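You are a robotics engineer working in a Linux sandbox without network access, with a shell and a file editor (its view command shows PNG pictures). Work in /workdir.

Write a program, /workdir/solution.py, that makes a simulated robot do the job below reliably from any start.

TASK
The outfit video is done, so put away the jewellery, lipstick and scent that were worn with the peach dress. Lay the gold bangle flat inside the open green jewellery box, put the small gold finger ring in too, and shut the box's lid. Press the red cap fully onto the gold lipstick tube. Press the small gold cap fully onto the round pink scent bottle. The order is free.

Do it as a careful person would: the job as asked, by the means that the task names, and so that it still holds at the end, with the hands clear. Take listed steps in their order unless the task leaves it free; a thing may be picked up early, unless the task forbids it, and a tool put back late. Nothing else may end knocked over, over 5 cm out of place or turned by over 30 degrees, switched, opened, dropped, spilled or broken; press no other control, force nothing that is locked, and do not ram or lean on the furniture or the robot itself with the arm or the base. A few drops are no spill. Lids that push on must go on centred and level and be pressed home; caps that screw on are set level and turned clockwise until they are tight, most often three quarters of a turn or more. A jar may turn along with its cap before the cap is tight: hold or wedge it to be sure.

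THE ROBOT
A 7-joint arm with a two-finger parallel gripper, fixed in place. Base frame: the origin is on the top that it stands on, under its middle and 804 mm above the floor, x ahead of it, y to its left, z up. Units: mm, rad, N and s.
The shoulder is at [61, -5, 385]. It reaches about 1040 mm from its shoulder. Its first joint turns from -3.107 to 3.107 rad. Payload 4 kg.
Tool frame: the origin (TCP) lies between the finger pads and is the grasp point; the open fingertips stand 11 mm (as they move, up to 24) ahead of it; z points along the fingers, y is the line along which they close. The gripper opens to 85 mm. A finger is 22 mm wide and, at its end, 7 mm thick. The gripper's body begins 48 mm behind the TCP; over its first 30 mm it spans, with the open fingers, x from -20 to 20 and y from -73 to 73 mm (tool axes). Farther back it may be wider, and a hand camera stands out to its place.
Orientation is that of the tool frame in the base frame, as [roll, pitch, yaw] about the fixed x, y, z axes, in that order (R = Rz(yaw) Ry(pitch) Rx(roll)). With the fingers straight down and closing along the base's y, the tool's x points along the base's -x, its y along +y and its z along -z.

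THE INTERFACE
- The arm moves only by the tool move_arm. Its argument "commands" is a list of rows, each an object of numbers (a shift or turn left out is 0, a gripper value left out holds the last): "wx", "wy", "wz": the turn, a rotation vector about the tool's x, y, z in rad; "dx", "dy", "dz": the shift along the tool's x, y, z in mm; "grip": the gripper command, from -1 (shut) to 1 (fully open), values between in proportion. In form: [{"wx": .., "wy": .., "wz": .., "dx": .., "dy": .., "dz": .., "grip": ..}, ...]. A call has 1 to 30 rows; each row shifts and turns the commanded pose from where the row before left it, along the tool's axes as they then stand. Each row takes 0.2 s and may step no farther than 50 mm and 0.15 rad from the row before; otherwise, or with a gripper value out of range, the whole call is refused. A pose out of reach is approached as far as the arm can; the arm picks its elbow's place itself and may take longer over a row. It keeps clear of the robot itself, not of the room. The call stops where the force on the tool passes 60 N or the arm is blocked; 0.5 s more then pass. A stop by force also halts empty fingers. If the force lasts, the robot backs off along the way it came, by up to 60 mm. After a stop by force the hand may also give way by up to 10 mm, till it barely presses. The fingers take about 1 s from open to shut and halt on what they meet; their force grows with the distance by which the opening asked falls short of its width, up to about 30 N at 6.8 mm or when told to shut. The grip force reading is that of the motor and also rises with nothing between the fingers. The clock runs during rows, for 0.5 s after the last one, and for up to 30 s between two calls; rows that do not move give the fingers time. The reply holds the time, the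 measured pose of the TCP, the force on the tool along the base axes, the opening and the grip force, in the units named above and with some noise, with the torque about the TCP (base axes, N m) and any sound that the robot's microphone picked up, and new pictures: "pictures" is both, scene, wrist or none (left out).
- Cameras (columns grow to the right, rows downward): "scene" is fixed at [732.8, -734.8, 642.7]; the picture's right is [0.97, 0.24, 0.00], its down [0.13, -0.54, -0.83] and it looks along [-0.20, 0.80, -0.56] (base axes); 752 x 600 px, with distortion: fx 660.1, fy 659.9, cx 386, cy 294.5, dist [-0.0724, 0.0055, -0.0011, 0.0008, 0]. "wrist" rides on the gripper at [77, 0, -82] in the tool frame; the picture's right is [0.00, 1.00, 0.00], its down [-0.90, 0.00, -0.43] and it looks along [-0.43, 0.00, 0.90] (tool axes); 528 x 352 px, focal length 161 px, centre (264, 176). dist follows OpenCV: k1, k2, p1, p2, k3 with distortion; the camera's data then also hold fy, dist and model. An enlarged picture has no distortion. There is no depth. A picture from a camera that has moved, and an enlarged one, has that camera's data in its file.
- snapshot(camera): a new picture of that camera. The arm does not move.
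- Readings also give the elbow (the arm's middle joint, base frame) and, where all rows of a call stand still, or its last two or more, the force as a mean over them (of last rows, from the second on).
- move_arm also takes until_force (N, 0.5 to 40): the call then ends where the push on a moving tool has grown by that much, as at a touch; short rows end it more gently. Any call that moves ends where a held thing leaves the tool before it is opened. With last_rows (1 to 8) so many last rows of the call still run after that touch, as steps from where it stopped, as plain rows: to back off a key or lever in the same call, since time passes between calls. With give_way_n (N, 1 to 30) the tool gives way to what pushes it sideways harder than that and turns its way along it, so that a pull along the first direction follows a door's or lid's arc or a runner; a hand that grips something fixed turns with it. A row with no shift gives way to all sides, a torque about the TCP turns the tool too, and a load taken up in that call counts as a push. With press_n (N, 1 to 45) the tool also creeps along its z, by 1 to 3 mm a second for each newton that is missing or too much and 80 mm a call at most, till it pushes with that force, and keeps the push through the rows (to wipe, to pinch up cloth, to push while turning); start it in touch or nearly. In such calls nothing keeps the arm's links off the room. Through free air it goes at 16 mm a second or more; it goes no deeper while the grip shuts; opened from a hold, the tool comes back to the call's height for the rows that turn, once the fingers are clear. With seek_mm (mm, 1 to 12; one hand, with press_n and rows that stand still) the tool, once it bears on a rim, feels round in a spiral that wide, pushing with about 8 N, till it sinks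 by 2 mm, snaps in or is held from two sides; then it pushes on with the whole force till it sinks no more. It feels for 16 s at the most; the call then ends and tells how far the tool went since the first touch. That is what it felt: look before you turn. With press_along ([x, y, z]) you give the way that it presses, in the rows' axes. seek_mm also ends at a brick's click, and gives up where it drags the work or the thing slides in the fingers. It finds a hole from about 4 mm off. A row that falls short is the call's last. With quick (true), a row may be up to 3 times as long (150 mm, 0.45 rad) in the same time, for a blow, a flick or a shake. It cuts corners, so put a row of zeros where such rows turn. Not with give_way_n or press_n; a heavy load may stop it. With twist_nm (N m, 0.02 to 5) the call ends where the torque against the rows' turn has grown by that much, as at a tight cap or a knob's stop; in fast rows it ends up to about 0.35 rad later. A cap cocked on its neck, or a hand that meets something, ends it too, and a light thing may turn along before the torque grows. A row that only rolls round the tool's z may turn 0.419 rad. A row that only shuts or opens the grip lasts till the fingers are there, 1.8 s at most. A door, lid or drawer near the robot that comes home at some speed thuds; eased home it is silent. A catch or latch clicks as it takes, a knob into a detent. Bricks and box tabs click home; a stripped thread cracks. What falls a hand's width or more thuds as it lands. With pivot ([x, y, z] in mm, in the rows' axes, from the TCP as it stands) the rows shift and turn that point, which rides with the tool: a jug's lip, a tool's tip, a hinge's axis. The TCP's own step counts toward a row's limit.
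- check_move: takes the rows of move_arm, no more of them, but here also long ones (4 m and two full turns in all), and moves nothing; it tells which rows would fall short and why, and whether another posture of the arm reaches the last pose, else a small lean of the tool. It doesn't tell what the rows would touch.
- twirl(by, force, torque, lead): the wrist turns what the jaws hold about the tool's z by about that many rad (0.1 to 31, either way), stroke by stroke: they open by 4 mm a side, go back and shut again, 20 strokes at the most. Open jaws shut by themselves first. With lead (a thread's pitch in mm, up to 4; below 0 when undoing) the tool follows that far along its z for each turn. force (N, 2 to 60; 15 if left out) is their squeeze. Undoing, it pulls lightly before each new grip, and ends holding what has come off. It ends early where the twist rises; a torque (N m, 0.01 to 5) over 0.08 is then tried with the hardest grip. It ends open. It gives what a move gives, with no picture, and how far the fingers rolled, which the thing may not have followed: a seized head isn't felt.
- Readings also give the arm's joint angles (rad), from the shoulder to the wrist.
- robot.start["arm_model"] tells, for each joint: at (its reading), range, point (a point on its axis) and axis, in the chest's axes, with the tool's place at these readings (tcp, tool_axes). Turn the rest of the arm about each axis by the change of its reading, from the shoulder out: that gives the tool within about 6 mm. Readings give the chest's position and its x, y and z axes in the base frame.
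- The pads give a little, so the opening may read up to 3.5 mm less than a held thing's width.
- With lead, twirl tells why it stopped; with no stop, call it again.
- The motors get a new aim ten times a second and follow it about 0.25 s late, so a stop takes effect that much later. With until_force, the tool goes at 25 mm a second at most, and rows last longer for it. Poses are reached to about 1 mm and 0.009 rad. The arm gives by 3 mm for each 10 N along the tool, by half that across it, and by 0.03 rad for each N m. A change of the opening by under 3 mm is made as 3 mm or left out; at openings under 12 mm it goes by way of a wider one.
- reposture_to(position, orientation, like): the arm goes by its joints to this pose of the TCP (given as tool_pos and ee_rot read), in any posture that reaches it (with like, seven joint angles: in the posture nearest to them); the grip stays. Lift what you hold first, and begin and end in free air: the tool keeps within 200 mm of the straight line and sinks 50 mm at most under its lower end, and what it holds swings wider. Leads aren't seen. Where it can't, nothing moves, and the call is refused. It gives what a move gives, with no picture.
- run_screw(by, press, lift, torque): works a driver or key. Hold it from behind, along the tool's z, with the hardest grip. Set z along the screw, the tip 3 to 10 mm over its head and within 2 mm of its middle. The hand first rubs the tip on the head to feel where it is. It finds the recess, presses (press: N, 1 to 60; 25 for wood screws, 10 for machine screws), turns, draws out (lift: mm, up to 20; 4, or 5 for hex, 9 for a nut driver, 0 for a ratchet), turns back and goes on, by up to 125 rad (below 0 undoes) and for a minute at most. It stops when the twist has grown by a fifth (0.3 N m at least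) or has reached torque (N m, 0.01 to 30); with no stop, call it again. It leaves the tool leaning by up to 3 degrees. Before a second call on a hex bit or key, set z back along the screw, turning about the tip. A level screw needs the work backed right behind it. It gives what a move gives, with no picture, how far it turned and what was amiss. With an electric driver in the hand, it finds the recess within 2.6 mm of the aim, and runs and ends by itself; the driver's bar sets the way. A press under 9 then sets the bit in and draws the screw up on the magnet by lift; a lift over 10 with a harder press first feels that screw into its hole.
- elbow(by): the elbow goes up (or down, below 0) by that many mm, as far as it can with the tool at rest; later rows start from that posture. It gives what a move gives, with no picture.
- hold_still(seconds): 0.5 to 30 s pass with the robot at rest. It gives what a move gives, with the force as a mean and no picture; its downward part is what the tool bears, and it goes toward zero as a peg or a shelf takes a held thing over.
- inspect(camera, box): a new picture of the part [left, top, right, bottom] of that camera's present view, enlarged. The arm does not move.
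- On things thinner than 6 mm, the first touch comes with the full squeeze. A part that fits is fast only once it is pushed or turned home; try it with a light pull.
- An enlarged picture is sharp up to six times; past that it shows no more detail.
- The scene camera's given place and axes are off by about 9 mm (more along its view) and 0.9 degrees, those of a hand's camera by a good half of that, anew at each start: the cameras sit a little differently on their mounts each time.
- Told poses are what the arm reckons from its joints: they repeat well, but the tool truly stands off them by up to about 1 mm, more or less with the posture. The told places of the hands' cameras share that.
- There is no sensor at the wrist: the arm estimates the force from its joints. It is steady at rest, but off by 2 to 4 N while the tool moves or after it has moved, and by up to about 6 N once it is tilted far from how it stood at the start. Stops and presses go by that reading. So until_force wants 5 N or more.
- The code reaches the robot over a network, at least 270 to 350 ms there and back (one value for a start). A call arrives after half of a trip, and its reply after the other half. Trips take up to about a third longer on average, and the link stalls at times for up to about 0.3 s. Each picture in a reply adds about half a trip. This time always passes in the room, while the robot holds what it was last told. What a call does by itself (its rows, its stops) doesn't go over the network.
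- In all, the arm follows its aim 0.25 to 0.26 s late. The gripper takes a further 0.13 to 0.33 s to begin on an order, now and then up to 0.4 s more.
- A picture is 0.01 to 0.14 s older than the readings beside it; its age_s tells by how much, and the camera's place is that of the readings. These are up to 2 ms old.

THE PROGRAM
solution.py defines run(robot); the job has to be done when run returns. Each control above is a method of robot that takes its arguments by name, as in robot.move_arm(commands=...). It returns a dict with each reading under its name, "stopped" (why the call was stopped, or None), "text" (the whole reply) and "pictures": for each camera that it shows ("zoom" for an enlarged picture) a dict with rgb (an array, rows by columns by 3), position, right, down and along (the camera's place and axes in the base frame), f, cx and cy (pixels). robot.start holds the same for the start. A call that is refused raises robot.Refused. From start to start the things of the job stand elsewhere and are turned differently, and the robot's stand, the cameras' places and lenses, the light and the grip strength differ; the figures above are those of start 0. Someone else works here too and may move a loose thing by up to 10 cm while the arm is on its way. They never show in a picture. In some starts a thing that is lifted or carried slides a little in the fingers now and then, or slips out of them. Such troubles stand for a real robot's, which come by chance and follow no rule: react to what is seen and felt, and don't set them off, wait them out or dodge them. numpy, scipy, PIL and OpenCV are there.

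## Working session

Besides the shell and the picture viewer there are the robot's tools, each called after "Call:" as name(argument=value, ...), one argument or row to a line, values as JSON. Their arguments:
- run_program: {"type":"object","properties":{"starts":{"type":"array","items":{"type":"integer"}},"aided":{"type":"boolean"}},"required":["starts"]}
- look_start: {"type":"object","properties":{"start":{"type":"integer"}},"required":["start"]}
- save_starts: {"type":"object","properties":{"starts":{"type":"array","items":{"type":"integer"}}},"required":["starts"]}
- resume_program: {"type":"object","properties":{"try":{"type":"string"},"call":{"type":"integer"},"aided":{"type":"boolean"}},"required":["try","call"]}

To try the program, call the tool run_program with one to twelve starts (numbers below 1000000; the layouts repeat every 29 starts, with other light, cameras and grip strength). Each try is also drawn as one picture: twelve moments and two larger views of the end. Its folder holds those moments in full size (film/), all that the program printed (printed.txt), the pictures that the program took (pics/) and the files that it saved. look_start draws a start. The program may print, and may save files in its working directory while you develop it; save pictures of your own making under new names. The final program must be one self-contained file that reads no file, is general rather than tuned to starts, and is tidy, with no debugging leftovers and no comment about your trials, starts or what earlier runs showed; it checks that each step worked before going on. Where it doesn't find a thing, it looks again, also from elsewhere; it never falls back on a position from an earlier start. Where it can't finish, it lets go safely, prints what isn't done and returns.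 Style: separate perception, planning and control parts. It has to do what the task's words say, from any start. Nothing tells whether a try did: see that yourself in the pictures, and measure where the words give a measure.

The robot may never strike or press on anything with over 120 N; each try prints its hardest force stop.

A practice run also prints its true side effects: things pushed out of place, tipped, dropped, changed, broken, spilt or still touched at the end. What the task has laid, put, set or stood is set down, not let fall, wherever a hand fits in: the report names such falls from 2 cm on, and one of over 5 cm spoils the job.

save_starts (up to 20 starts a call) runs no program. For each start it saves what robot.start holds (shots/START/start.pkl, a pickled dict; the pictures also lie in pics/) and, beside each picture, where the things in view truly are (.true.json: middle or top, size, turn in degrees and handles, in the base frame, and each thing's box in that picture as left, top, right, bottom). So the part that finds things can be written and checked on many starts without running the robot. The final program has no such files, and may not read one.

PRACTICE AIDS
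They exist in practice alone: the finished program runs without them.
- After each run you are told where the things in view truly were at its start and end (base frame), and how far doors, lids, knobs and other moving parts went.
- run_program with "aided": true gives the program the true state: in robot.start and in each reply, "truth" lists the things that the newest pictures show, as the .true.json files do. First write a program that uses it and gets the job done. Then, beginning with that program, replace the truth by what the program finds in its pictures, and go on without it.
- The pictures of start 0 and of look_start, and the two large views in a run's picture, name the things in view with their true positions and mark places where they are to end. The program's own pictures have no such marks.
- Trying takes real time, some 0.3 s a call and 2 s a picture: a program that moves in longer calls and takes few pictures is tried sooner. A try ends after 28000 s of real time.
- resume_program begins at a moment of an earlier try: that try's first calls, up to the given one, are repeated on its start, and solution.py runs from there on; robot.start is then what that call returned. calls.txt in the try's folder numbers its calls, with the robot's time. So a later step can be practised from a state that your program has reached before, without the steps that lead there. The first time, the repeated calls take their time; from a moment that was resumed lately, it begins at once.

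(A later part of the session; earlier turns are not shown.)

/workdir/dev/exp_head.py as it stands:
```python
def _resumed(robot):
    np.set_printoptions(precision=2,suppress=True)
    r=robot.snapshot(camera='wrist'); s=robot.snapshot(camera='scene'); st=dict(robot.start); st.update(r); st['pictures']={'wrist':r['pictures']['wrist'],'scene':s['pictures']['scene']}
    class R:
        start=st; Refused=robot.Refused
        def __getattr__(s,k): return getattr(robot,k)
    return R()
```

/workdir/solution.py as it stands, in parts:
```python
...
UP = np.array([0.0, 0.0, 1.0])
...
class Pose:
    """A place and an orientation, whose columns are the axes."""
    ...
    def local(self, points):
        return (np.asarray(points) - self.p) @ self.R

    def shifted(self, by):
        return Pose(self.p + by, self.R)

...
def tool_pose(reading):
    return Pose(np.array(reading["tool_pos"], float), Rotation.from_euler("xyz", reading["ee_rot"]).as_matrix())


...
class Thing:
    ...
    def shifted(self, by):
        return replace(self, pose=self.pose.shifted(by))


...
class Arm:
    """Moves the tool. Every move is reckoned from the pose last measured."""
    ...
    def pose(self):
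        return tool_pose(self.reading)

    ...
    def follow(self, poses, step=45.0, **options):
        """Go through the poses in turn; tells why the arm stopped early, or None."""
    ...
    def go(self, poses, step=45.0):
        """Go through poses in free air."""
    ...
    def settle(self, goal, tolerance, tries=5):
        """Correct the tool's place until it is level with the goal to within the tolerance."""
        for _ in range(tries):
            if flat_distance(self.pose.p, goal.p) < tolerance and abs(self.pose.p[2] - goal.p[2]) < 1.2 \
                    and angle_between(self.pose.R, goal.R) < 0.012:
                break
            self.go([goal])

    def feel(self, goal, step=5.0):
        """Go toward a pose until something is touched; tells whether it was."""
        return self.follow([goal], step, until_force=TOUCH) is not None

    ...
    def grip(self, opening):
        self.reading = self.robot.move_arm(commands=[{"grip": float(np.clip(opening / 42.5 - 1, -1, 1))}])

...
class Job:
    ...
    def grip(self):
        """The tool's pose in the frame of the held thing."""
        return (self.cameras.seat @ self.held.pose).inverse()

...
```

```bash
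cd /workdir; cat src/a_head.py src/f_control.py; cat dev/exp_head.py
```

```text
"""Put the bangle and the ring into the jewellery box, shut it, and cap the lipstick and the scent.

Parts: shapes and geometry, perception, planning, control, and the job that ties them together.
Units are mm, rad and N; places are in the base frame unless a name says otherwise.
"""
import copy
import itertools
from contextlib import suppress
from dataclasses import dataclass, replace
from functools import cached_property, lru_cache

import cv2
import numpy as np
from scipy.optimize import least_squares
from scipy.spatial import ConvexHull, cKDTree
from scipy.spatial.transform import Rotation

UP = np.array([0.0, 0.0, 1.0])


class Setback(Exception):
    """A step did not work out; the job looks again and retries."""


# ======================================================================================
# Control
# ======================================================================================

TOUCH = 7.0               # the least push that the arm's force reading tells from its own errors
SEATING_PRESS = 12.0      # on a cap that has snapped
PRESS_LIMIT = 38.0


class Arm:
    """Moves the tool. Every move is reckoned from the pose last measured."""

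    def __init__(self, robot):
        self.robot = robot
        self.reading = robot.start

    @property
    def pose(self):
        return tool_pose(self.reading)

    @property
    def twist(self):
        """The hand's twist, counted past a half turn the way that the wrist is wound."""
        joints = self.reading["joint angles"]
        wound = joints[4] + joints[6]
        twist = twist_of(self.pose)
        return twist - 2 * np.pi * np.sign(twist) if abs(twist) > 2 and twist * wound < 0 else twist

    @property
    def opening(self):
        return self.reading["grip_width"]

    @property
    def push(self):
        """The force with which things push the tool up."""
        return self.reading["ft_force"][2]

    @property
    def sound(self):
        return str(self.reading.get("heard") or "")

    def follow(self, poses, step=45.0, **options):
        """Go through the poses in turn; tells why the arm stopped early, or None."""
        rows, last = [], self.pose
        for pose in poses:
            for point in between(last, pose, step):
                shift, swing = last.local(point.p), Rotation.from_matrix(last.R.T @ point.R).as_rotvec()
                rows.append(dict(zip(("dx", "dy", "dz", "wx", "wy", "wz"), map(float, (*shift, *swing)))))
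                last = point
        for first in range(0, len(rows), 30):
            self.reading = self.robot.move_arm(commands=rows[first:first + 30], **options)
            if self.reading["stopped"]:
                return self.reading["stopped"]
        return None

    def go(self, poses, step=45.0):
        """Go through poses in free air."""
        stopped = self.follow(poses, step)
        if not stopped and 3 < np.linalg.norm(self.pose.p - poses[-1].p) < 40:
            stopped = self.follow(poses[-1:], step)
        if stopped:
            raise Setback(f"the arm {stopped}")
        if np.linalg.norm(self.pose.p - poses[-1].p) > 12:
            raise Setback("the arm fell short")

    def rise(self, by):
        if by > 0.5:
            self.follow([self.pose.shifted(UP * by)], 20)

    def settle(self, goal, tolerance, tries=5):
        """Correct the tool's place until it is level with the goal to within the tolerance."""
        for _ in range(tries):
            if flat_distance(self.pose.p, goal.p) < tolerance and abs(self.pose.p[2] - goal.p[2]) < 1.2 \
                    and angle_between(self.pose.R, goal.R) < 0.012:
                break
            self.go([goal])

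    def feel(self, goal, step=5.0):
        """Go toward a pose until something is touched; tells whether it was."""
        return self.follow([goal], step, until_force=TOUCH) is not None

    def unwind(self):
        """Go high up and into the posture that the planning takes for granted: elbow up, wrist not flipped."""
        joints = self.reading["joint angles"]
        if abs(joints[2]) < 0.5 and abs(joints[4]) < 0.7 and joints[5] > 0:
            return
        self.follow([self.pose.shifted(UP * max(0, 340 - self.pose.p[2]))])
        angle = float(np.clip(azimuth(self.pose.p), -0.4, 1.3))
        with suppress(self.robot.Refused):
            self.reading = self.robot.reposture_to(position=table_place(EASY_DISTANCE, angle, 360).tolist(),
                                                   orientation=[np.pi, 0.0, angle],
                                                   like=[angle, 0.45, 0.0, 1.45, 0.0, 1.25, 0.0])

    def grip(self, opening):
        self.reading = self.robot.move_arm(commands=[{"grip": float(np.clip(opening / 42.5 - 1, -1, 1))}])

    def step_down(self, line, depth):
        """Move the aim down by `depth`, and sideways back onto the upright line through a pose."""
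        pose = self.pose
        shift = np.append(np.clip(line.p[:2] - pose.p[:2], -1.5, 1.5), -depth)
        return self.follow([Pose(pose.p + shift, line.R)])

    def press(self, line, rim, home):
        """Push down along an upright line; `rim` and `home` are the tool's heights with the cap at those places.

        Tells how it ended: "home" at a snap, "rim" where the cap caught on the rim, or "stuck".
        """
        idle, outcome, heights = self.push, "stuck", [np.inf] * 3
        for _ in range(50):
            z, force = self.pose.p[2], self.push - idle
            heights.append(z)
            if "snap" in self.sound:
                outcome = "home"
            if z > rim - 3 and (force > TOUCH or heights[-4] - z < 1.0):
                return "rim"
            if force > (SEATING_PRESS if outcome == "home" else PRESS_LIMIT) or z < home - 5:
                break
            if self.step_down(line, 1.6 if z > rim - 3 or z < home + 4 else 3.0):
                break
        self.rise(0.3 * max(0, self.push - idle - 3))
        return outcome


def _resumed(robot):
    np.set_printoptions(precision=2,suppress=True)
    r=robot.snapshot(camera='wrist'); s=robot.snapshot(camera='scene'); st=dict(robot.start); st.update(r); st['pictures']={'wrist':r['pictures']['wrist'],'scene':s['pictures']['scene']}
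    class R:
        start=st; Refused=robot.Refused
        def __getattr__(s,k): return getattr(robot,k)
    return R()
```

```bash
cd /workdir; sed -n 60,231p src/b_shapes.py
```

```text
    """Points of a round solid about z, from its (radius, height) pairs."""
    circle = np.array([bearing(a) for a in np.linspace(0, 2 * np.pi, 40, endpoint=False)])
    return np.vstack([circle * radius + UP * height for radius, height in profile])


def block(low, high, bevel=0.0):
    """Corner points of a block with bevelled edges."""
    corners = np.array(list(itertools.product(*zip(low, high))), float)
    inward = np.sign(corners.mean(0) - corners) * bevel
    return np.vstack([corners + inward * (1 - axis) for axis in np.eye(3)])


def hoop(radius, wire, pieces=16):
    """Convex pieces of a hoop that lies on z = 0."""
    around = np.linspace(0, 2 * np.pi, 12, endpoint=False)
    cuts = [np.outer(radius + wire * np.cos(around), bearing(a)) + np.outer(wire + wire * np.sin(around), UP)
            for a in np.linspace(0, 2 * np.pi, pieces + 1)]
    return [np.vstack(pair) for pair in zip(cuts, cuts[1:])]


BOX_HALF = np.array([54.0, 79.2])
BOX_INNER_HALF = np.array([46.0, 70.0])
BOX_HEIGHT = 50.0
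BOX_FLOOR = 6.0
HINGE = np.array([55.0, 0.0, 51.0])
LID_FRONT = -62.5
LID_TOP = 59.5
LID_OPEN = np.radians(100)
LID_SHUT = 0.03           # the largest angle that is measured on a shut lid
KNOB = np.array([-40.0, 0.0, LID_TOP])
KNOB_WIDTH = 14
PAD_HALF = 11.0

BANGLE, RING, BOX = "bangle", "ring", "jewellery box"
LIPSTICK, RED_CAP, BOTTLE, GOLD_CAP = "lipstick", "red cap", "scent bottle", "gold cap"
HOOPS = (BANGLE, RING)
TALL_THINGS = (BOX, BOTTLE, LIPSTICK, RED_CAP)


@dataclass(frozen=True)
class Socket:
    """Where a cap goes: the thing that takes it, and heights on that thing."""
    base: str
    rim: float            # where the cap's mouth meets the part that guides it
    home: float           # where the mouth is once the cap is on


SOCKETS = {RED_CAP: Socket(LIPSTICK, 45.5, 28.5), GOLD_CAP: Socket(BOTTLE, 67.5, 56.0)}

# Each thing as convex, coloured parts; its origin is the middle of its foot.
SHAPES = {
    BOX: [("green", block([*-BOX_HALF, 0], [*BOX_HALF, BOX_HEIGHT], 1.5)),
          ("green", block([LID_FRONT, -BOX_HALF[1], HINGE[2]], [*BOX_HALF, LID_TOP], 1.5)),
          ("gold", lathe((4.5, 0), (6.9, 11), (6.3, 13), (4.4, 14)) + KNOB)],
    BOTTLE: [("pink", lathe((21, 4), (23, 10), (22, 44), (19, 52))),
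             ("gold", lathe((7.1, 55.1), (7.1, 66.4)))],
    LIPSTICK: [("gold", lathe((9.3, 0), (9.3, 27.9))),
               ("gold", lathe((7.5, 27.9), (7.5, 44.8))),
               ("red", lathe((5.8, 44.8), (5.8, 57.8), (0.5, 61.6)))],
    RED_CAP: [("red", lathe((9.6, 0), (9.6, 38.7), (9.1, 39.2)))],
    BANGLE: [("gold", piece) for piece in hoop(32.6, 2.8, 16)],
    GOLD_CAP: [("gold", lathe((10.5, 0), (10.5, 20.0), (10.0, 20.5)))],
    RING: [("gold", piece) for piece in hoop(10.5, 1.9, 12)],
}


@dataclass(frozen=True)
class Thing:
    """A thing of the job at a pose. `lid` is the opening angle of the box."""
    name: str
    pose: Pose
    lid: float = LID_OPEN

    @cached_property
    def height(self):
        return max(points[:, 2].max() for _, points in SHAPES[self.name])

    @cached_property
    def radius(self):
        return max(np.hypot(points[:, 0], points[:, 1]).max() for _, points in SHAPES[self.name])

    @property
    def axis(self):
        return self.pose.R[:, 2]

    @property
    def middle(self):
        return self.pose.apply(UP * self.height / 2)

    @property
    def lid_pose(self):
        """Takes points of the shut lid to where they are now."""
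        swing = turn([0, self.lid, 0])
        return self.pose @ Pose(HINGE - swing @ HINGE, swing)

    def parts(self):
        """(colour, points) of each convex part, where it is now."""
        frames = [self.pose] * len(SHAPES[self.name])
        if self.name == BOX:
            frames[1:] = [self.lid_pose] * 2
        return [(colour, frame.apply(points)) for frame, (colour, points) in zip(frames, SHAPES[self.name])]

    def blocks(self):
        """Blocks that hold the thing, as (frame, low corner, high corner); the box's leave its inside free."""
        shapes = [points for _, points in SHAPES[self.name]]
        if self.name != BOX:
            frames = [level(np.zeros(3), np.arctan2(*points.mean(0)[1::-1])) for points in shapes]
            shapes = [frame.local(points) for frame, points in zip(frames, shapes)]
            return [(self.pose @ frame, points.min(0), points.max(0)) for frame, points in zip(frames, shapes)]
        (x, y), (inner_x, inner_y), z = BOX_HALF + 1, BOX_INNER_HALF, BOX_HEIGHT
        walls = [((-x, -y, 0), (-inner_x, y, z)), ((inner_x, -y, 0), (x, y, z)),
                 ((-x, -y, 0), (x, -inner_y, z)), ((-x, inner_y, 0), (x, y, z))]
        lid = [(self.lid_pose, points.min(0), points.max(0)) for points in shapes[1:]]
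        return [(self.pose, *np.array(pair)) for pair in walls] + lid

    def landmark(self):
        """Points of the part that places the thing best in a picture."""
        return next(points for colour, points in self.parts() if colour != "pink")

    def screens(self):
        """Convex point sets with which the thing may hide others."""
        if self.name == BOX:
            return [frame.apply(block(low, high)) for frame, low, high in self.blocks()]
        return [points for _, points in self.parts()]

    def points(self):
        return np.vstack([points for _, points in self.parts()])

    def nudged(self, by):
        """The thing shifted by[:3], turned about its middle by[3:6], and its lid swung by[6]."""
        swing = turn(by[3:6])
        pose = Pose(self.middle + by[:3] + swing @ (self.pose.p - self.middle), swing @ self.pose.R)
        return Thing(self.name, pose, self.lid + by[6])

    def shifted(self, by):
        return replace(self, pose=self.pose.shifted(by))


def fingertip(opening):
    """How far the fingertips stand ahead of the TCP."""
    return float(np.interp(opening, [0, 15, 25, 40, 60, 85], [23.9, 24.0, 23.8, 22.4, 18.8, 11.0]))


def surface(low, high, step):
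    """Points on the faces of a block."""
    axes = [np.linspace(a, b, int(np.ceil((b - a) / step)) + 1) for a, b in zip(low, high)]
    grid = np.array(list(itertools.product(*axes)))
    return grid[np.any(np.isclose(grid, low) | np.isclose(grid, high), axis=1)]


@lru_cache(maxsize=None)
def hand_points(opening):
    """Points on the hand, in the tool frame."""
    tip, pad, knuckle = fingertip(opening), opening / 2, 63 + opening / 9
    finger = np.array([(11, pad, tip - 38), (11, pad, tip), (11, pad + 7.5, tip), (11, pad + 7.5, tip - 6),
                       (11, pad + 14, tip - 9), (11, pad + 20, tip - 33), (14, pad + 32, tip - 45),
                       (20, knuckle, -56), (20, knuckle, -92)])
    edge = np.vstack([np.linspace(a, b, int(np.linalg.norm(b - a) / 6) + 2) for a, b in zip(finger, finger[1:])])
    fingers = [edge * [x, y, 1] for x in (-1, 0, 1) for y in (-1, 1)]
    body = lathe((22, -45), (30, -62), (39, -75), (39, -100), (42, -120), (49, -140), (49, -165), (49, -200))[::2]
    fittings = [surface((64, -18, -120), (108, 18, -74), 13), surface((30, -50, -167), (82, 50, -132), 20),
                surface((-60, -20, -123), (-38, 20, -85), 14)]
    return np.vstack([*fingers, body, *fittings])


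def hand_screens(opening):
    """The two halves of the hand that stand in its camera's view, as convex point sets in the tool frame."""
    points = hand_points(opening)
    points = points[points[:, 2] > -70] * [1.1, 1, 1] + UP
    return [points[points[:, 1] * side >= 0] for side in (-1, 1)]
```

```bash
cd /workdir; cat dev/drops.py; python dev/drops.py 'runs/0[23][0-9]_start*' | tail -50; cat dev/exp_hold.py
```

```text
import re,sys,glob
import numpy as np
for d in sorted(sum([glob.glob(p) for p in sys.argv[1:]],[])):
    try: L=open(d+'/log.txt').read().split('\n')
    except: continue
    name=None; prev=None
    for i,l in enumerate(L):
        m=re.search(r'REL (.*?) \[',l)
        if m: name=m.group(1)
        m=re.search(r'#(\d+) t (\S+) rows (\d+) \S* +F? ?\[([^\]]*)\]',l)
        if m:
            p=np.array(eval('['+m.group(4)+']'))
            if 'left the tool' in l:
                rest=None
                for k in L[i:]:
                    r=re.search(r'interpret \(array\(\[([^\]]*)\]',k)
                    if r: rest=np.array(eval('['+r.group(1)+']')); break
                    if k.startswith('> take'): break
                row=re.search(r'in row (\d+)',l).group(1)
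                print(d[5:],name,'row %s/%s'%(row,m.group(3)),'at',p,'moving',(p-prev).round(),'rest',None if rest is None else (rest.round(),'scatter %.0f'%np.hypot(*(rest-p)[:2])))
            prev=p
020_start15 ring row 4/4 at [555.8 107.4  77. ] moving [  4.  11. -97.] rest (array([551.,  96.,   1.]), 'scatter 13')
020_start18 bangle row 1/1 at [ 729.  -330.2   42.2] moving [-3.  2. 14.] rest (array([ 758., -318.,    2.]), 'scatter 32')
020_start18 ring row 10/30 at [429.9 -99.9 110.2] moving [48. 24. 68.] rest (array([431., -93.,   2.]), 'scatter 7')
020_start19 ring row 7/9 at [376.4 238.  150.7] moving [ 80.  43. -63.] rest (array([328., 231.,  -3.]), 'scatter 48')
020_start19 ring row 1/1 at [317.5 219.8  38.6] moving [-2. -1.  3.] rest (array([331., 231.,  -3.]), 'scatter 17')
021_start12 ring row 4/27 at [645.7 216.3 172.7] moving [ -1.   1. 131.] rest (array([655., 208.,   1.]), 'scatter 13')
021_start12 ring row 1/1 at [655.1 208.3  41.9] moving [-0.  1. 18.] rest (array([684., 224.,   2.]), 'scatter 33')
021_start12 ring row 11/12 at [378.9 383.2  35.4] moving [ -0.   3. -42.] rest (array([377., 382.,   8.]), 'scatter 2')
023_start29 ring row 1/1 at [632.6 -16.1  36.5] moving [-0.  0. 16.] rest (array([634., -16.,  -3.]), 'scatter 1')
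023_start31 ring row 20/22 at [405.4 304.1 105.6] moving [-109.   65.   68.] rest (array([440., 265.,  -3.]), 'scatter 53')
023_start31 ring row 11/23 at [387.1 264.7 107.1] moving [-52.   1.  71.] rest (array([395., 262.,  -3.]), 'scatter 8')
023_start44 red cap row 4/16 at [942.7 -20.4 122.2] moving [-28.  -2.  30.] rest (array([815., -36.,  10.]), 'scatter 129')
024_start103 ring row 7/8 at [427.7  20.3  71.8] moving [-51. -65.  -1.] rest (array([446.,  42.,   9.]), 'scatter 28')
024_start105 ring row 29/29 at [552.1  27.8  78.5] moving [165. 147.  37.] rest (array([590.,  33.,   1.]), 'scatter 39')
024_start106 ring row 28/30 at [309.2 200.1 217.1] moving [-199.  377.  180.] rest (array([310., 186.,  -3.]), 'scatter 15')
025_start103 ring row 4/12 at [389.  -17.   56.5] moving [  1.   0. -17.] rest (array([393., -16.,   2.]), 'scatter 4')
025_start110 ring row 19/19 at [517.5 -56.5  90.2] moving [-195.  -33.   54.] rest (array([ 555., -161.,   -4.]), 'scatter 112')
025_start110 ring row 9/11 at [524.3 -71.4 105. ] moving [-30.  89.  68.] rest (array([ 521., -114.,   -4.]), 'scatter 42')
025_start112 ring row 5/22 at [567.1  34.9 105.4] moving [-28.  36.  68.] rest (array([588.,  -1.,  -3.]), 'scatter 42')
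025_start114 ring row 1/10 at [674.9   3.6  38.3] moving [-0.  0.  1.] rest (array([670.,  -4.,  -3.]), 'scatter 9')
028_start124 ring row 18/27 at [602.7 133.7 140.8] moving [211.  57. 100.] rest (array([631., 106.,   0.]), 'scatter 40')
028_start124 ring row 4/13 at [653.  104.8 109.7] moving [23. -2. 68.] rest (array([680., 108.,   1.]), 'scatter 28')
028_start124 red cap row 7/7 at [918.2  58.6 114.5] moving [-53.  79.  22.] rest (array([817.,  65.,   9.]), 'scatter 102')
028_start124 red cap row 5/30 at [525.3  57.9 125.2] moving [40.  2. 32.] rest (array([493., 186.,   9.]), 'scatter 132')
028_start127 ring row 11/16 at [578.8   6.7 106.6] moving [-132.  178.   70.] rest (array([640., -58.,  -2.]), 'scatter 89')
028_start129 ring row 8/12 at [587.7  19.4  37.7] moving [ -1.   1. -36.] rest (array([588.,  17.,   0.]), 'scatter 2')
029_start140 ring row 17/25 at [583.5 -65.6 106.9] moving [-81. -21.  71.] rest (array([627., -60.,  -3.]), 'scatter 43')
029_start142 ring row 9/9 at [459.   -1.5  74.3] moving [-114.   72.   -0.] rest (array([458.,   4.,  -0.]), 'scatter 5')
029_start144 ring row 2/15 at [434.5 198.7 135.9] moving [-11.  -1.  -1.] rest (array([333., 444.,   9.]), 'scatter 266')
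030_start144 ring row 30/30 at [446.7 197.9 217.6] moving [-219.  254.  180.] rest (array([812., -36.,   7.]), 'scatter 434')
030_start147 ring row 4/20 at [504.4 256.7 105.7] moving [-10.  17.  68.] rest (array([544., 240.,  -3.]), 'scatter 43')
030_start156 ring row 1/1 at [ 711.7 -171.7   38.5] moving [-2. -1. 18.] rest (array([ 723., -166.,   -3.]), 'scatter 13')
030_start156 ring row 1/4 at [ 711.5 -171.5   50. ] moving [-0.  0. 12.] rest (array([ 723., -166.,   -3.]), 'scatter 13')
030_start156 ring row 1/1 at [ 723.2 -165.1   38.6] moving [ 0.  0. 19.] rest (array([ 728., -163.,   -3.]), 'scatter 5')
030_start156 ring row 10/15 at [564.7 -31.9 107.6] moving [-163.  132.   70.] rest (array([567., -77.,  -4.]), 'scatter 45')
030_start156 ring row 4/14 at [559.7 -57.  107.1] moving [-8. 21. 69.] rest None
030_start156 ring row 3/10 at [477.   83.6  73. ] moving [-23.  20.   0.] rest (array([488.,  74.,  -3.]), 'scatter 14')
030_start157 gold cap row 20/20 at [ 75.6 325.3  73.4] moving [-255.  -49.  -71.] rest (array([-61., 300.,  10.]), 'scatter 139')
030_start159 ring row 7/22 at [ 562.4 -241.7  171.9] moving [-58.  76. 133.] rest (array([ 616., -262.,   -3.]), 'scatter 57')
030_start160 ring row 23/30 at [488.1  -6.4 175.1] moving [-137.  106.  134.] rest (array([ 998., -160.,   15.]), 'scatter 532')
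030_start160 red cap row 11/16 at [870.2  43.7 124.1] moving [-101.   65.   33.] rest (array([787., -22.,  10.]), 'scatter 106')
030_start173 ring row 7/30 at [630.5 -55.3 215.6] moving [-33.   1. 178.] rest (array([584., -30.,  -3.]), 'scatter 53')
030_start173 ring row 2/30 at [583.4 -30.7  95.6] moving [ 0. -1. 57.] rest (array([563., -10.,  -3.]), 'scatter 30')

def run(robot):
    np.set_printoptions(precision=2,suppress=True)
    r=robot.snapshot(camera='wrist'); st=dict(robot.start); st.update(r); st['pictures']={'wrist':r['pictures']['wrist']}
    class R:
        start=st
        def __getattr__(s,k): return getattr(robot,k)
    rb=R(); arm=Arm(rb); cam=Cameras(rb)
    t=Thing(RING,Pose(np.array([0,0,24.5]),np.diag([1.,-1,-1])))
    def look(tag):
        nonlocal t
        v=cam.close_up(arm.pose,arm.pose.apply(t.middle),22)
        f=fit([v.placed(cam.seat)],t,(2,2,2,0.01,0.05,0.01),4); t=f.thing
        print(tag,arm.reading['time'],'w',arm.opening,'F',arm.reading['grasp_force'],'sup %.2f'%f.support,t.middle,'px',v.placed(cam.seat).project(t.middle)-v.centre,arm.reading['stopped'])
    look('table'); arm.follow([arm.pose.shifted(UP*15)]); look('up')
    for i in range(5):
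        arm.reading=robot.hold_still(seconds=10); look('still')
        if arm.opening<5: return
    p=arm.pose
    for i in range(5):
        arm.follow([p.shifted(UP*60),p.shifted(np.array([0,-60,60])),p.shifted(UP*60),p]); look('moved')
        if arm.opening<5: return
```

```bash
cd /workdir; cat dev/debug.py; grep -n "left the tool" runs/028_start124/log.txt runs/030_start160/log.txt runs/023_start44/log.txt runs/030_start157/log.txt | cut -c1-200
```

```text
# ---------------- dev only ----------------
import time as _time, traceback as _tb, pickle as _pk
_T0=_time.process_time()
_STATE={'n':0,'truth':{}}
_TN={BANGLE:'bangle',RING:'ring',BOX:'jewellery box',LIPSTICK:'red lipstick',RED_CAP:'red lipstick cap',BOTTLE:'rose scent bottle',GOLD_CAP:'rose scent cap'}
_LOG=open('log.txt','w')
def _log(*a): _LOG.write(' '.join(str(x) for x in a)+'\n'); _LOG.flush()
np.set_printoptions(precision=2,suppress=True,linewidth=200)
class _Spy:
    def __init__(s,r): s.r=r; s.start=r.start; s.Refused=r.Refused
    def __getattr__(s,k):
        f=getattr(s.r,k)
        def g(**kw):
            r=f(**kw); _STATE['n']+=1
            for t in r.get('truth') or []:
                if 'centre' in t and t['name'] in _TN.values():
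                    o=_STATE['truth'].get(t['name'])
                    if o and not (_STATE.get('job') and _STATE['job'].held and _TN[_STATE['job'].held.name]==t['name']) and (np.linalg.norm(np.subtract(o[0]['centre'],t['centre']))>2.5 or abs(o[0].get('tilt',0)-t.get('tilt',0))>3): _log('   #%d TRUTH'%_STATE['n'],t['name'],o[0]['centre'],'(#%d)'%o[1],'->',t['centre'],'tilt',t.get('tilt'))
                    _STATE['truth'][t['name']]=(t,_STATE['n'])
            job=_STATE.get('job')
            if job and job.held and 'tool_pos' in r:
                e=_STATE['truth'].get(_TN[job.held.name])
                if e and e[1]==_STATE['n']:
                    rel=tool_pose(r).local(e[0]['centre']); o=_STATE.get('rel')
                    if o is None or o[0]!=len(job.vacated) or np.linalg.norm(rel-o[1])>1.8: _log('   #%d REL'%_STATE['n'],job.held.name,rel,'believed',job.load(ORIGIN).middle,'tilt',e[0].get('tilt'),'' if o is None or o[0]!=len(job.vacated) else 'SLID'); _STATE['rel']=(len(job.vacated),rel)
            if k in('move_arm','elbow','reposture_to','hold_still'):
                c=kw.get('commands',[{}]); _log('   #%d'%_STATE['n'],'t',r['time'],'rows',len(c) if k=='move_arm' else k,'g=%.2f'%c[0]['grip'] if 'grip' in c[0] else '', 'F' if 'until_force' in kw else '',r['tool_pos'],r['ee_rot'],'f',r['ft_force'],'w',r['grip_width'],'q',np.round(r['joint angles'],1),r.get('heard') or '',(r['stopped'] or '')[:200])
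            return r
        return g
def _err(t):
    e=_STATE['truth'].get(_TN[t.name])
    if not e or e[1]<_STATE['n']-1: return ''
    c=np.array(e[0]['centre']); m=t.pose.apply(UP*25) if t.name==BOX else t.middle
    return 'ERR %s tilt %s'%(m-c,e[0].get('tilt'))
def _overlay(view,t,tag,screens=()):
    im=view.rgb.copy(); o=trace(view,t,2.5,screens)
    if o:
        px=view.project(t.points()); pts=px[o.ends[:,0]]*(1-o.along[:,None])+px[o.ends[:,1]]*o.along[:,None]
        for p,s in zip(pts[::2],o.seen[::2]): cv2.circle(im,tuple(np.round(p*16).astype(int).tolist()),8,(0,255,0) if s else (0,0,255),-1,cv2.LINE_AA,4)
    cv2.imwrite('o%03d_%s.jpg'%(_STATE['n'],tag.replace(' ','')),im[:,:,::-1])
_fit=fit
def fit(views,thing,*a,**k):
    r=_fit(views,thing,*a,**k); inhand=np.linalg.norm(views[-1].pose.p)<130
    _log('   #%d fit'%_STATE['n'],thing.name,len(views),'sup %.2f'%r.support,r.thing.pose.p,'moved',r.thing.middle-thing.middle,'rot',np.degrees(Rotation.from_matrix(r.thing.pose.R@thing.pose.R.T).as_rotvec()),'lid %.1f'%np.degrees(r.thing.lid) if thing.name==BOX else '','INHAND' if inhand else _err(r.thing))
    _overlay(views[-1],r.thing,thing.name,a[2] if len(a)>2 else ()); return r
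_interpret=interpret
def interpret(views,*a):
    global fit
    f=fit; fit=_fit
    try: t=_interpret(views,*a)
    finally: fit=f
    _pk.dump(([(v.rgb,v.pose.p,v.pose.R,v.f,v.centre) for v in views],a[0],a[1][0].name,[(g.pose.p,g.pose.R) for g in a[1]],[(g.name,g.pose.p,g.pose.R,g.lid) for g in a[2]],_STATE['truth'].get(_TN[a[1][0].name])),open('i%03d.pkl'%_STATE['n'],'wb'))
    _log('   #%d interpret'%_STATE['n'],t and (t.middle,'axis',t.axis,_err(t)))
    if t: _overlay(views[-1],t,'i'+t.name)
    return t
_detect=detect
def detect(view,colours,guesses,*a,**k):
    r=_detect(view,colours,guesses,*a,**k); _log('   #%d detect'%_STATE['n'],guesses[0].name,[(round(s,2),t.middle.round().tolist()) for s,t in r]); return r
_displaced=displaced
def displaced(view,thing,others):
    colours, scale = unexplained(view, others), view.f / view.depth(thing.middle)
    (here,near),(there,moved)=(match(view, colours, thing, int(reach * scale)) for reach in (12, 115))
    r=_displaced(view,thing,others)
    _log('   #%d watch'%_STATE['n'],thing.name,'here %.2f off %.0f there %.2f off %.0f'%(here,flat_distance(near.middle,thing.middle),there,flat_distance(moved.middle,thing.middle)),'ALARM %s'%moved.middle if r else ''); return r
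_sm=solve_mount
def solve_mount(*a):
    r=_sm(*a); _log('mount',r[0].p,np.degrees(Rotation.from_matrix(r[0].R).as_rotvec()),r[1],r[2]); return r
def _wrap(cls,name):
    f=getattr(cls,name)
    def g(self,*a,**k):
        if isinstance(self,Job): _STATE['job']=self
        _log('>',name,*[x for x in a if isinstance(x,str)],'#%d cpu %.0f'%(_STATE['n'],_time.process_time()-_T0))
        try: r=f(self,*a,**k)
        except Setback as e: _log('<',name,'SETBACK',e); raise
        except Exception: _log('<',name,'CRASH',_tb.format_exc()); raise
        if isinstance(r,str): _log('<',name,r)
        return r
    setattr(cls,name,g)
for _n in ['locate','search','measure','calibrate','take','set_down','stow','shut_lid','cap','stand_up','put_back','put_on','seated','push_home','lay_again','sees_in_place','draw_out','bring','is_stowed','get_bearings','withdraw']: _wrap(Job,_n)
_wrap(Arm,'press')
def _wrapf(name):
    f=globals()[name]
    def g(*a,**k):
        r=f(*a,**k); vs=(r or ()) if name=='plan_transfer' else (r[1] or ())
        for v in vs if len(a)<4 or name=='plan_transfer' else (): _log('   plan',name,v.pose.p,'twist %.2f tilt %.0f span %.0f'%(twist_of(v.pose),np.degrees(np.arccos(min(1,-v.pose.R[2,2]))),np.linalg.norm(wrist_of(v.pose)-SHOULDER)),'cost %.2f'%r[0] if name!='plan_transfer' else '')
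        return r
    globals()[name]=g
_wrapf('plan_transfer'); _wrapf('plan_righting')
_run=run
def run(robot):
    try: _run(_Spy(robot))
    except Exception: _log(_tb.format_exc()); print(_tb.format_exc()[-600:])
    _log('END #%d cpu %.0f'%(_STATE['n'],_time.process_time()-_T0))
runs/028_start124/log.txt:211:   #123 t 239.8 rows 27   [602.7, 133.7, 140.8] [-3.135, -0.002, -0.239] f [-0.1, -0.2, -0.2] w 0.0 q [ 0.3  0.9  0.1  1.4 -0.1  0.8 -0.4] thud stopped in row 18: the hel
runs/028_start124/log.txt:212:< bring SETBACK the arm stopped in row 18: the held thing left the tool; the commanded pose is now the measured one
runs/028_start124/log.txt:213:< stow SETBACK the arm stopped in row 18: the held thing left the tool; the commanded pose is now the measured one
runs/028_start124/log.txt:287:   #158 t 297.1 rows 13   [653.0, 104.8, 109.7] [-3.14, 0.0, 0.667] f [0.5, 1.1, 0.4] w 0.0 q [ 0.1  1.  -0.1  1.2  0.1  0.9  0.4] thud stopped in row 4: the held thing l
runs/028_start124/log.txt:288:< bring SETBACK the arm stopped in row 4: the held thing left the tool; the commanded pose is now the measured one
runs/028_start124/log.txt:289:< stow SETBACK the arm stopped in row 4: the held thing left the tool; the commanded pose is now the measured one
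runs/028_start124/log.txt:502:   #270 t 472.2 rows 7   [918.2, 58.6, 114.5] [3.14, -0.782, -0.007] f [0.5, -2.1, 1.2] w 0.0 q [ 0.1  1.2  0.1  1.  -0.1  0.1 -0.1]  stopped in row 7: the held thing lef
runs/028_start124/log.txt:503:< bring SETBACK the arm stopped in row 7: the held thing left the tool; the commanded pose is now the measured one
runs/028_start124/log.txt:504:< put_on SETBACK the arm stopped in row 7: the held thing left the tool; the commanded pose is now the measured one
runs/028_start124/log.txt:505:< cap SETBACK the arm stopped in row 7: the held thing left the tool; the commanded pose is now the measured one
runs/028_start124/log.txt:1052:   #589 t 971.2 rows 30   [525.3, 57.9, 125.2] [3.138, -0.7, -2.135] f [-4.3, -0.8, -0.2] w 0.0 q [ 0.7  1.2  0.8  1.2 -0.3  1.4 -2.2]  stopped in row 5: the held thing 
runs/028_start124/log.txt:1053:< bring SETBACK the arm stopped in row 5: the held thing left the tool; the commanded pose is now the measured one
runs/028_start124/log.txt:1054:< put_on SETBACK the arm stopped in row 5: the held thing left the tool; the commanded pose is now the measured one
runs/028_start124/log.txt:1055:< cap SETBACK the arm stopped in row 5: the held thing left the tool; the commanded pose is now the measured one
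runs/030_start160/log.txt:229:   #134 t 314.4 rows 30   [488.1, -6.4, 175.1] [3.135, -0.003, 0.084] f [-2.7, -1.0, 1.5] w 0.0 q [-0.1  0.6 -0.1  1.9  0.1  0.7  0. ] thud stopped in row 23: the held th
runs/030_start160/log.txt:230:< bring SETBACK the arm stopped in row 23: the held thing left the tool; the commanded pose is now the measured one
runs/030_start160/log.txt:231:< stow SETBACK the arm stopped in row 23: the held thing left the tool; the commanded pose is now the measured one
runs/030_start160/log.txt:569:   #328 t 613.8 rows 16   [870.2, 43.7, 124.1] [3.133, -0.787, 0.721] f [-2.4, 0.8, 2.3] w 0.0 q [-0.4  1.4 -0.8  0.9  0.3  0.5  0.9]  stopped in row 11: the held thing l
runs/030_start160/log.txt:570:< bring SETBACK the arm stopped in row 11: the held thing left the tool; the commanded pose is now the measured one
runs/030_start160/log.txt:571:< put_on SETBACK the arm stopped in row 11: the held thing left the tool; the commanded pose is now the measured one
runs/030_start160/log.txt:572:< cap SETBACK the arm stopped in row 11: the held thing left the tool; the commanded pose is now the measured one
runs/023_start44/log.txt:271:   #192 t 400.5 rows 16   [942.7, -20.4, 122.2] [-3.131, -0.782, 0.187] f [-0.2, -0.2, 2.9] w 0.0 q [-0.2  1.3 -0.3  0.8  0.   0.3  0.4]  stopped in row 4: the held thing 
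runs/023_start44/log.txt:272:< bring SETBACK the arm stopped in row 4: the held thing left the tool; the commanded pose is now the measured one
runs/023_start44/log.txt:273:< put_on SETBACK the arm stopped in row 4: the held thing left the tool; the commanded pose is now the measured one
runs/023_start44/log.txt:274:< cap SETBACK the arm stopped in row 4: the held thing left the tool; the commanded pose is now the measured one
runs/030_start157/log.txt:553:   #402 t 807.2 rows 20   [75.6, 325.3, 73.4] [-3.138, -0.815, -2.62] f [-1.2, 1.5, 0.8] w 0.0 q [ 1.2  1.1  0.1  1.7  2.6 -1.2 -0.2]  stopped in row 20: the held thing l
runs/030_start157/log.txt:554:< put_back SETBACK the arm stopped in row 20: the held thing left the tool; the commanded pose is now the measured one
runs/030_start157/log.txt:555:< withdraw SETBACK the arm stopped in row 20: the held thing left the tool; the commanded pose is now the measured one
```

```bash
cd /workdir; sed -n 485,502p runs/028_start124/log.txt | cut -c1-170; echo; sed -n 1040,1052p runs/028_start124/log.txt | cut -c1-170; echo; sed -n 555,569p runs/030_start160/log.txt | cut -c1-170; echo; grep -h "REL.*cap.*SLID" runs/0[23]*/log.txt | cut -c1-140 | head -40
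```

```text
   #261 t 461.2 rows 8   [973.0, -20.0, 92.2] [3.141, -0.782, 0.002] f [-0.7, -0.2, 0.2] w 35.1 q [-0.   1.4 -0.   0.6 -0.   0.3  0.1]  
   #262 watch jewellery box here 0.50 off 5 there 0.50 off 5 
   #262 watch scent bottle here 0.79 off 22 there 0.79 off 22 
   #262 watch lipstick here 0.72 off 4 there 0.72 off 4 
   #262 watch red cap here 0.62 off 6 there 0.62 off 7 
> sees_in_place #262 cpu 63
   #263 fit red cap 1 sup 1.00 [981.91 -19.36   0.65] moved [ 0.04  0.22 -0.08] rot [0. 0. 0.]  ERR [1.91 0.64 0.25] tilt 0
   #264 t 465.2 rows 11  F [972.5, -19.5, 37.6] [3.141, -0.782, 0.002] f [-0.4, -0.3, 2.3] w 35.1 q [-0.   1.5 -0.   0.6 -0.   0.3  0.1]  
   #265 t 467.0 rows 1 g=-1.00  [972.4, -19.4, 37.7] [-3.142, -0.782, -0.007] f [-0.5, -0.4, 1.4] w 19.2 q [-0.   1.5 -0.   0.6 -0.   0.3  0. ]  
   #267 fit red cap 1 sup 0.96 [-20.56   0.48  32.22] moved [ 0.  -0.5  0. ] rot [0. 0. 0.]  INHAND
   #267 fit red cap 1 sup 0.98 [-19.95   0.51  32.27] moved [ 0.41  0.03 -0.15] rot [0.01 0.84 0.  ]  INHAND
   #268 REL red cap [-7.38 -0.32 17.81] believed [-6.73  0.48 18.34] tilt 1 
   #268 t 469.4 rows 3   [971.6, -20.4, 92.8] [-3.136, -0.787, -0.002] f [-0.3, -0.7, -0.5] w 19.2 q [-0.   1.4 -0.   0.7 -0.   0.3  0.1]  
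   #269 watch jewellery box here 0.50 off 5 there 0.50 off 5 
   #269 watch scent bottle here 0.78 off 22 there 0.78 off 22 
   #269 watch lipstick here 0.71 off 3 there 0.71 off 3 
   #270 REL red cap [-144.77   -4.69    0.67] believed [-6.73  0.48 18.34] tilt 94 SLID
   #270 t 472.2 rows 7   [918.2, 58.6, 114.5] [3.14, -0.782, -0.007] f [0.5, -2.1, 1.2] w 0.0 q [ 0.1  1.2  0.1  1.  -0.1  0.1 -0.1]  stopped in row 7: the held thing lef

> sees_in_place #581 cpu 83
   #582 fit red cap 1 sup 0.96 [478.85  49.05   0.75] moved [-0.23 -0.03  0.17] rot [0. 0. 0.]  ERR [0.85 0.05 0.35] tilt 0
   #583 t 960.3 rows 11  F [485.7, 55.8, 40.0] [3.136, -0.693, -2.351] f [-2.5, 0.0, 0.7] w 35.1 q [ 0.7  1.4  0.8  1.2 -0.4  1.4 -2.3]  
   #584 t 961.9 rows 1 g=-1.00  [485.6, 55.7, 39.8] [3.138, -0.697, -2.351] f [-2.0, -0.2, -0.1] w 19.2 q [ 0.7  1.4  0.8  1.2 -0.4  1.4 -2.3]  
   #586 fit red cap 1 sup 1.00 [-18.18   0.86  36.43] moved [0.   0.41 0.  ] rot [0. 0. 0.]  INHAND
   #586 fit red cap 1 sup 1.00 [-17.94   0.53  36.53] moved [ 0.26 -0.34  0.12] rot [-0.03 -0.07 -0.02]  INHAND
   #587 REL red cap [-5.36 -0.52 22.22] believed [-5.59  0.89 21.4 ] tilt 0 
   #587 t 964.2 rows 3   [484.8, 55.5, 93.5] [3.138, -0.695, -2.351] f [-2.0, 0.1, -2.0] w 19.2 q [ 0.7  1.3  0.8  1.3 -0.4  1.4 -2.3]  
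   #588 watch jewellery box here 0.70 off 5 there 0.70 off 5 
   #588 watch scent bottle here 0.00 off 23 there 0.08 off 110 
   #588 watch lipstick here 0.71 off 4 there 0.71 off 4 
   #589 REL red cap [-149.07   -5.37    8.04] believed [-5.59  0.89 21.4 ] tilt 35 SLID
   #589 t 971.2 rows 30   [525.3, 57.9, 125.2] [3.138, -0.7, -2.135] f [-4.3, -0.8, -0.2] w 0.0 q [ 0.7  1.2  0.8  1.2 -0.3  1.4 -2.2]  stopped in row 5: the held thing l

   #319 watch red cap here 0.54 off 6 there 0.54 off 6 
> sees_in_place #319 cpu 105
   #320 fit red cap 1 sup 0.97 [979.53 -20.8    0.36] moved [-0.36  0.1   0.21] rot [0. 0. 0.]  ERR [-0.47 -0.8  -0.04] tilt 0
   #321 t 604.1 rows 12  F [969.6, -20.3, 36.3] [-3.14, -0.782, 0.0] f [-1.3, 0.5, 2.5] w 34.7 q [-0.   1.5 -0.1  0.6  0.1  0.3  0. ]  
   #322 t 605.1 rows 1   [971.2, -21.7, 38.8] [-3.14, -0.782, 0.0] f [-1.4, 0.4, 2.2] w 34.7 q [-0.1  1.5 -0.1  0.6  0.1  0.3  0. ]  
   #323 t 606.8 rows 1 g=-1.00  [970.9, -21.5, 38.6] [3.14, -0.791, 0.002] f [-1.5, 0.6, 2.1] w 18.9 q [-0.1  1.5 -0.1  0.6  0.1  0.3  0. ]  
   #325 fit red cap 1 sup 1.00 [-20.48  -0.5   33.56] moved [0.   0.93 0.  ] rot [0. 0. 0.]  INHAND
   #325 fit red cap 1 sup 1.00 [-20.2   -0.5   33.16] moved [ 0.26 -0.   -0.41] rot [0.   0.07 0.01]  INHAND
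   #326 REL red cap [-6.44 -0.87 19.54] believed [-6.52 -0.4  19.79] tilt 1 
   #326 t 609.3 rows 3   [970.8, -20.9, 91.4] [-3.14, -0.782, 0.0] f [-1.7, 1.3, 1.9] w 18.9 q [-0.1  1.4 -0.1  0.7  0.1  0.3  0. ]  
   #327 watch jewellery box here 0.27 off 2 there 0.27 off 2 
   #327 watch scent bottle here 0.11 off 6 there 0.11 off 22 
   #327 watch lipstick here 0.00 off 17 there 0.09 off 179 
   #328 REL red cap [-153.67   -6.36    4.57] believed [-6.52 -0.4  19.79] tilt 96 SLID
   #328 t 613.8 rows 16   [870.2, 43.7, 124.1] [3.133, -0.787, 0.721] f [-2.4, 0.8, 2.3] w 0.0 q [-0.4  1.4 -0.8  0.9  0.3  0.5  0.9]  stopped in row 11: the held thing l

   #235 REL gold cap [-4.8   0.07 18.71] believed [-6.88  0.2  20.9 ] tilt 1 SLID
   #292 REL gold cap [ 3.23  0.53 17.47] believed [ 1.74  1.73 21.96] tilt 0 SLID
   #262 REL gold cap [-7.3  -0.48 23.07] believed [-6.89  1.44 21.95] tilt 0 SLID
   #238 REL gold cap [-5.88  1.2  21.05] believed [-4.2   0.49 21.33] tilt 0 SLID
   #192 REL red cap [-170.28   -7.55  -10.91] believed [-4.87 -1.54 19.61] tilt 90 SLID
   #216 REL red cap [-0.17  0.84 17.47] believed [ 1.71 -1.07 19.62] tilt 88 SLID
   #248 REL red cap [-0.05  0.57 19.69] believed [ 1.33 -0.98 20.01] tilt 1 SLID
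   #284 REL red cap [-7.32 -0.32 19.48] believed [-5.49 -1.93 19.68] tilt 0 SLID
   #349 REL gold cap [ 2.72  0.65 20.91] believed [ 2.53 -1.12 22.61] tilt 0 SLID
   #207 REL red cap [-0.78  0.27 17.53] believed [-0.06 -0.15 20.54] tilt 2 SLID
   #298 REL gold cap [-5.44 -0.21 21.48] believed [-4.67 -0.51 22.65] tilt 0 SLID
   #309 REL gold cap [-4.28 -0.28 19.53] believed [-4.67 -0.51 22.65] tilt 1 SLID
   #302 REL gold cap [-3.27 -0.56 21.32] believed [-2.92  0.44 21.7 ] tilt 0 SLID
   #312 REL gold cap [-6.5   0.97 21.17] believed [-5.73 -1.64 21.09] tilt 0 SLID
   #270 REL red cap [-144.77   -4.69    0.67] believed [-6.73  0.48 18.34] tilt 94 SLID
   #402 REL red cap [-6.49 -0.02 20.27] believed [-6.14 -0.11 19.87] tilt 0 SLID
   #589 REL red cap [-149.07   -5.37    8.04] believed [-5.59  0.89 21.4 ] tilt 35 SLID
   #616 REL red cap [-1.08  0.93 14.6 ] believed [-1.2   0.42 18.62] tilt 91 SLID
   #210 REL red cap [ 0.12 -0.16 18.45] believed [ 1.07 -0.44 20.66] tilt 0 SLID
   #265 REL gold cap [-7.86 -0.01 16.26] believed [-7.25 -0.29 19.8 ] tilt 1 SLID
   #324 REL gold cap [-4.01  0.77 23.23] believed [-1.14  0.74 22.4 ] tilt 1 SLID
   #205 REL red cap [-0.14 -0.07 19.81] believed [ 1.16 -0.27 19.91] tilt 1 SLID
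   #402 REL gold cap [ 45.2   46.62 137.31] believed [-8.78 -0.81 18.18] tilt 179 SLID
   #328 REL red cap [-153.67   -6.36    4.57] believed [-6.52 -0.4  19.79] tilt 96 SLID
   #263 REL gold cap [-4.91 -1.7  21.97] believed [-4.07  0.59 21.95] tilt 0 SLID
```

```bash
cd /workdir; cp -r src dev/src_030b; cat > dev/exp_cap.py <<'EOF'

def run(robot):
    rb=_resumed(robot); arm=Arm(rb)
    hover=arm.pose
    goal=Pose(np.array([972.5-AHEAD,-19.5,37.6+DZ]),hover.R)
    arm.go([Pose(np.array([972.5-AHEAD,-19.5,92.2]),hover.R)])
    arm.feel(goal); arm.settle(goal,1.0,2); arm.grip(0)
    print('gripped',arm.pose.p,arm.opening)
    up=goal.shifted(UP*55); arm.go([up],20)
    def rel():
        r=robot.snapshot(camera='wrist')
        for t in r.get('truth') or []:
            if t['name']=='red lipstick cap': print(r['time'],'rel',tool_pose(r).local(t['centre']),'tilt',t.get('tilt'),'w',r['grip_width'])
    rel()
    far=Pose(np.array([880,60,125.]),hover.R)
    for i in range(8):
        s=arm.follow([far,up,far,up],20); rel()
        if s: print(i,s[:60]); break
EOF
cat > dev/exp.sh <<'EOF'
#!/bin/bash
# exp.sh FILE 'VARS'
cd /workdir; cat src/[a-f]_*.py dev/exp_head.py > solution.py; echo "$2" >> solution.py; cat dev/$1 >> solution.py
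EOF
chmod +x dev/exp.sh; dev/exp.sh exp_cap.py 'AHEAD=0;DZ=0'; sed -n 262,266p runs/028_start124/calls.txt | cut -c1-150
```

```text
262 461.5 s snapshot
263 462.1 s inspect
264 465.2 s move_arm
265 467.0 s move_arm
266 467.3 s inspect
```

Call:
resume_program(
  try="028_start124",
  call=263,
  aided=true,
)

```text
start 124: the program crashed; ended at 472 s after 7 calls; force stops 0; side effects: lipstick cap is still touched; picture: runs/034_start124/film.png
truly, at the start (base frame, mm): bangle middle [470.0, 60.0, 3.0], turned 108.0 degrees; jewellery box top [703.0, -35.0, 6.0], turned -177.0 degrees; ring middle [392.0, 76.0, 2.0], turned 52.0 degrees; jewellery box middle [703.0, -35.0, 25.0], turned -177.0 degrees; jewellery box lid middle [634.0, -39.0, 109.0], turned to 100.0 degrees (shut 0.0, open 100.0); red lipstick middle [956.0, 91.0, 32.0], turned -141.0 degrees; rose scent bottle middle [304.0, 82.0, 35.0], turned -165.0 degrees; rose scent cap middle [290.0, -80.0, 11.0], turned 0.0 degrees
truly, at the end (base frame, mm): jewellery box middle [701.0, -35.0, 25.0], turned -176.0 degrees; jewellery box lid middle [705.0, -35.0, 56.0], turned to -0.0 degrees (shut 0.0, open 100.0); red lipstick middle [956.0, 91.0, 32.0], turned -141.0 degrees; rose scent bottle middle [304.0, 82.0, 35.0], turned -165.0 degrees; red lipstick cap middle [981.0, -20.0, 76.0], turned 0.0 degrees; polish dauber middle [730.0, 170.0, 37.0], turned 0.0 degrees; polish lid middle [640.0, 180.0, 15.0], turned 0.0 degrees; polish tin middle [640.0, 180.0, 8.0], turned 0.0 degrees; shoe brush middle [700.0, 275.0, 20.0], turned 5.0 degrees
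truly, parts that move: jewellery box lid turns from 0 (shut) to 100 (open) degrees: 100 at the start, -0 to 100 on the way, -0 at the end; second bench drawer slides from 0 (shut) to 340 (open) mm: 0 at the start, 0 to 0 on the way, 0 at the end; third bench drawer slides from 0 (shut) to 340 (open) mm: -0 at the start, -0 to -0 on the way, -0 at the end; fourth bench drawer slides from 0 (shut) to 340 (open) mm: 0 at the start, 0 to 0 on the way, 0 at the end
gripped [972.4 -20.1  37.7] 18.7
Traceback (most recent call last):
  File "solution.py", line 1523, in run
    rel()
    ~~~^^
  File "solution.py", line 1522, in rel
    if t['name']=='red lipstick cap': print(r['time'],'rel',tool_pose(r).local(t['centre']),'tilt',t.get('tilt'),'w',r['grip_width'])
                                            ~^^^^^^^^
KeyError: 'time'
```

```bash
cd /workdir; sed -i "s/print(r\['time'\],'rel',tool_pose(r).local(t\['centre'\]),'tilt',t.get('tilt'),'w',r\['grip_width'\])/print(arm.reading['time'],'rel',arm.pose.local(t['centre']),'tilt',t.get('tilt'),'w',arm.opening)/" dev/exp_cap.py; dev/exp.sh exp_cap.py 'AHEAD=0;DZ=0'
```

```text
(no output)
```

Call:
resume_program(
  try="028_start124",
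  call=263,
  aided=true,
)

```text
start 124: the program ran to its end; ended at 483 s after 11 calls; force stops 0; side effects: lipstick cap tipped; picture: runs/035_start124/film.png
truly, at the start (base frame, mm): bangle middle [470.0, 60.0, 3.0], turned 108.0 degrees; jewellery box top [703.0, -35.0, 6.0], turned -177.0 degrees; ring middle [392.0, 76.0, 2.0], turned 52.0 degrees; jewellery box middle [703.0, -35.0, 25.0], turned -177.0 degrees; jewellery box lid middle [634.0, -39.0, 109.0], turned to 100.0 degrees (shut 0.0, open 100.0); red lipstick middle [956.0, 91.0, 32.0], turned -141.0 degrees; rose scent bottle middle [304.0, 82.0, 35.0], turned -165.0 degrees; rose scent cap middle [290.0, -80.0, 11.0], turned 0.0 degrees
truly, at the end (base frame, mm): jewellery box middle [701.0, -35.0, 25.0], turned -176.0 degrees; jewellery box lid middle [705.0, -35.0, 56.0], turned to -0.0 degrees (shut 0.0, open 100.0); red lipstick middle [956.0, 91.0, 32.0], turned -141.0 degrees; rose scent bottle middle [304.0, 82.0, 35.0], turned -165.0 degrees; red lipstick cap middle [936.0, 0.0, 10.0], turned -94.0 degrees; polish dauber middle [730.0, 170.0, 37.0], turned 0.0 degrees; polish lid middle [640.0, 180.0, 15.0], turned 0.0 degrees; polish tin middle [640.0, 180.0, 8.0], turned 0.0 degrees; shoe brush middle [700.0, 275.0, 20.0], turned 5.0 degrees
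truly, parts that move: jewellery box lid turns from 0 (shut) to 100 (open) degrees: 100 at the start, -0 to 100 on the way, -0 at the end
gripped [972.1 -20.2  37.6] 18.7
470.3 rel [-4.82  0.61 17.85] tilt 0 w 18.7
477.3 rel [-6.23  0.27 18.19] tilt 0 w 18.7
482.1 rel [-58.65  27.25  84.04] tilt 90 w 0.0
1 stopped in row 19: the held thing left the tool; the command
```

```bash
cd /workdir; dev/exp.sh exp_cap.py 'AHEAD=6;DZ=-4'
```

```text
(no output)
```

Call:
resume_program(
  try="028_start124",
  call=263,
  aided=true,
)

```text
start 124: the program ran to its end; ended at 489 s after 14 calls; force stops 0; side effects: lipstick cap tipped; picture: runs/036_start124/film.png
truly, at the start (base frame, mm): bangle middle [470.0, 60.0, 3.0], turned 108.0 degrees; jewellery box top [703.0, -35.0, 6.0], turned -177.0 degrees; ring middle [392.0, 76.0, 2.0], turned 52.0 degrees; jewellery box middle [703.0, -35.0, 25.0], turned -177.0 degrees; jewellery box lid middle [634.0, -39.0, 109.0], turned to 100.0 degrees (shut 0.0, open 100.0); red lipstick middle [956.0, 91.0, 32.0], turned -141.0 degrees; rose scent bottle middle [304.0, 82.0, 35.0], turned -165.0 degrees; rose scent cap middle [290.0, -80.0, 11.0], turned 0.0 degrees
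truly, at the end (base frame, mm): jewellery box middle [701.0, -35.0, 25.0], turned -176.0 degrees; jewellery box lid middle [705.0, -35.0, 56.0], turned to -0.0 degrees (shut 0.0, open 100.0); red lipstick middle [956.0, 91.0, 32.0], turned -141.0 degrees; rose scent bottle middle [304.0, 82.0, 35.0], turned -165.0 degrees; red lipstick cap middle [885.0, 33.0, 10.0], turned -94.0 degrees; polish dauber middle [730.0, 170.0, 37.0], turned 0.0 degrees; polish lid middle [640.0, 180.0, 15.0], turned 0.0 degrees; polish tin middle [640.0, 180.0, 8.0], turned 0.0 degrees; shoe brush middle [700.0, 275.0, 20.0], turned 5.0 degrees
truly, parts that move: jewellery box lid turns from 0 (shut) to 100 (open) degrees: 100 at the start, -0 to 100 on the way, -0 at the end
gripped [966.9 -19.8  34. ] 18.7
471.5 rel [ 0.02 -0.33 19.94] tilt 1 w 18.7
478.6 rel [-1.17  0.71 19.73] tilt 0 w 18.7
486.1 rel [-0.35 -0.11 19.59] tilt 0 w 18.7
488.4 rel [-87.67   2.18  58.6 ] tilt 90 w 0.0
2 stopped in row 5: the held thing left the tool; the commande
```

```bash
cd /workdir; dev/exp.sh exp_cap.py 'AHEAD=-7;DZ=0'
```

```text
(no output)
```

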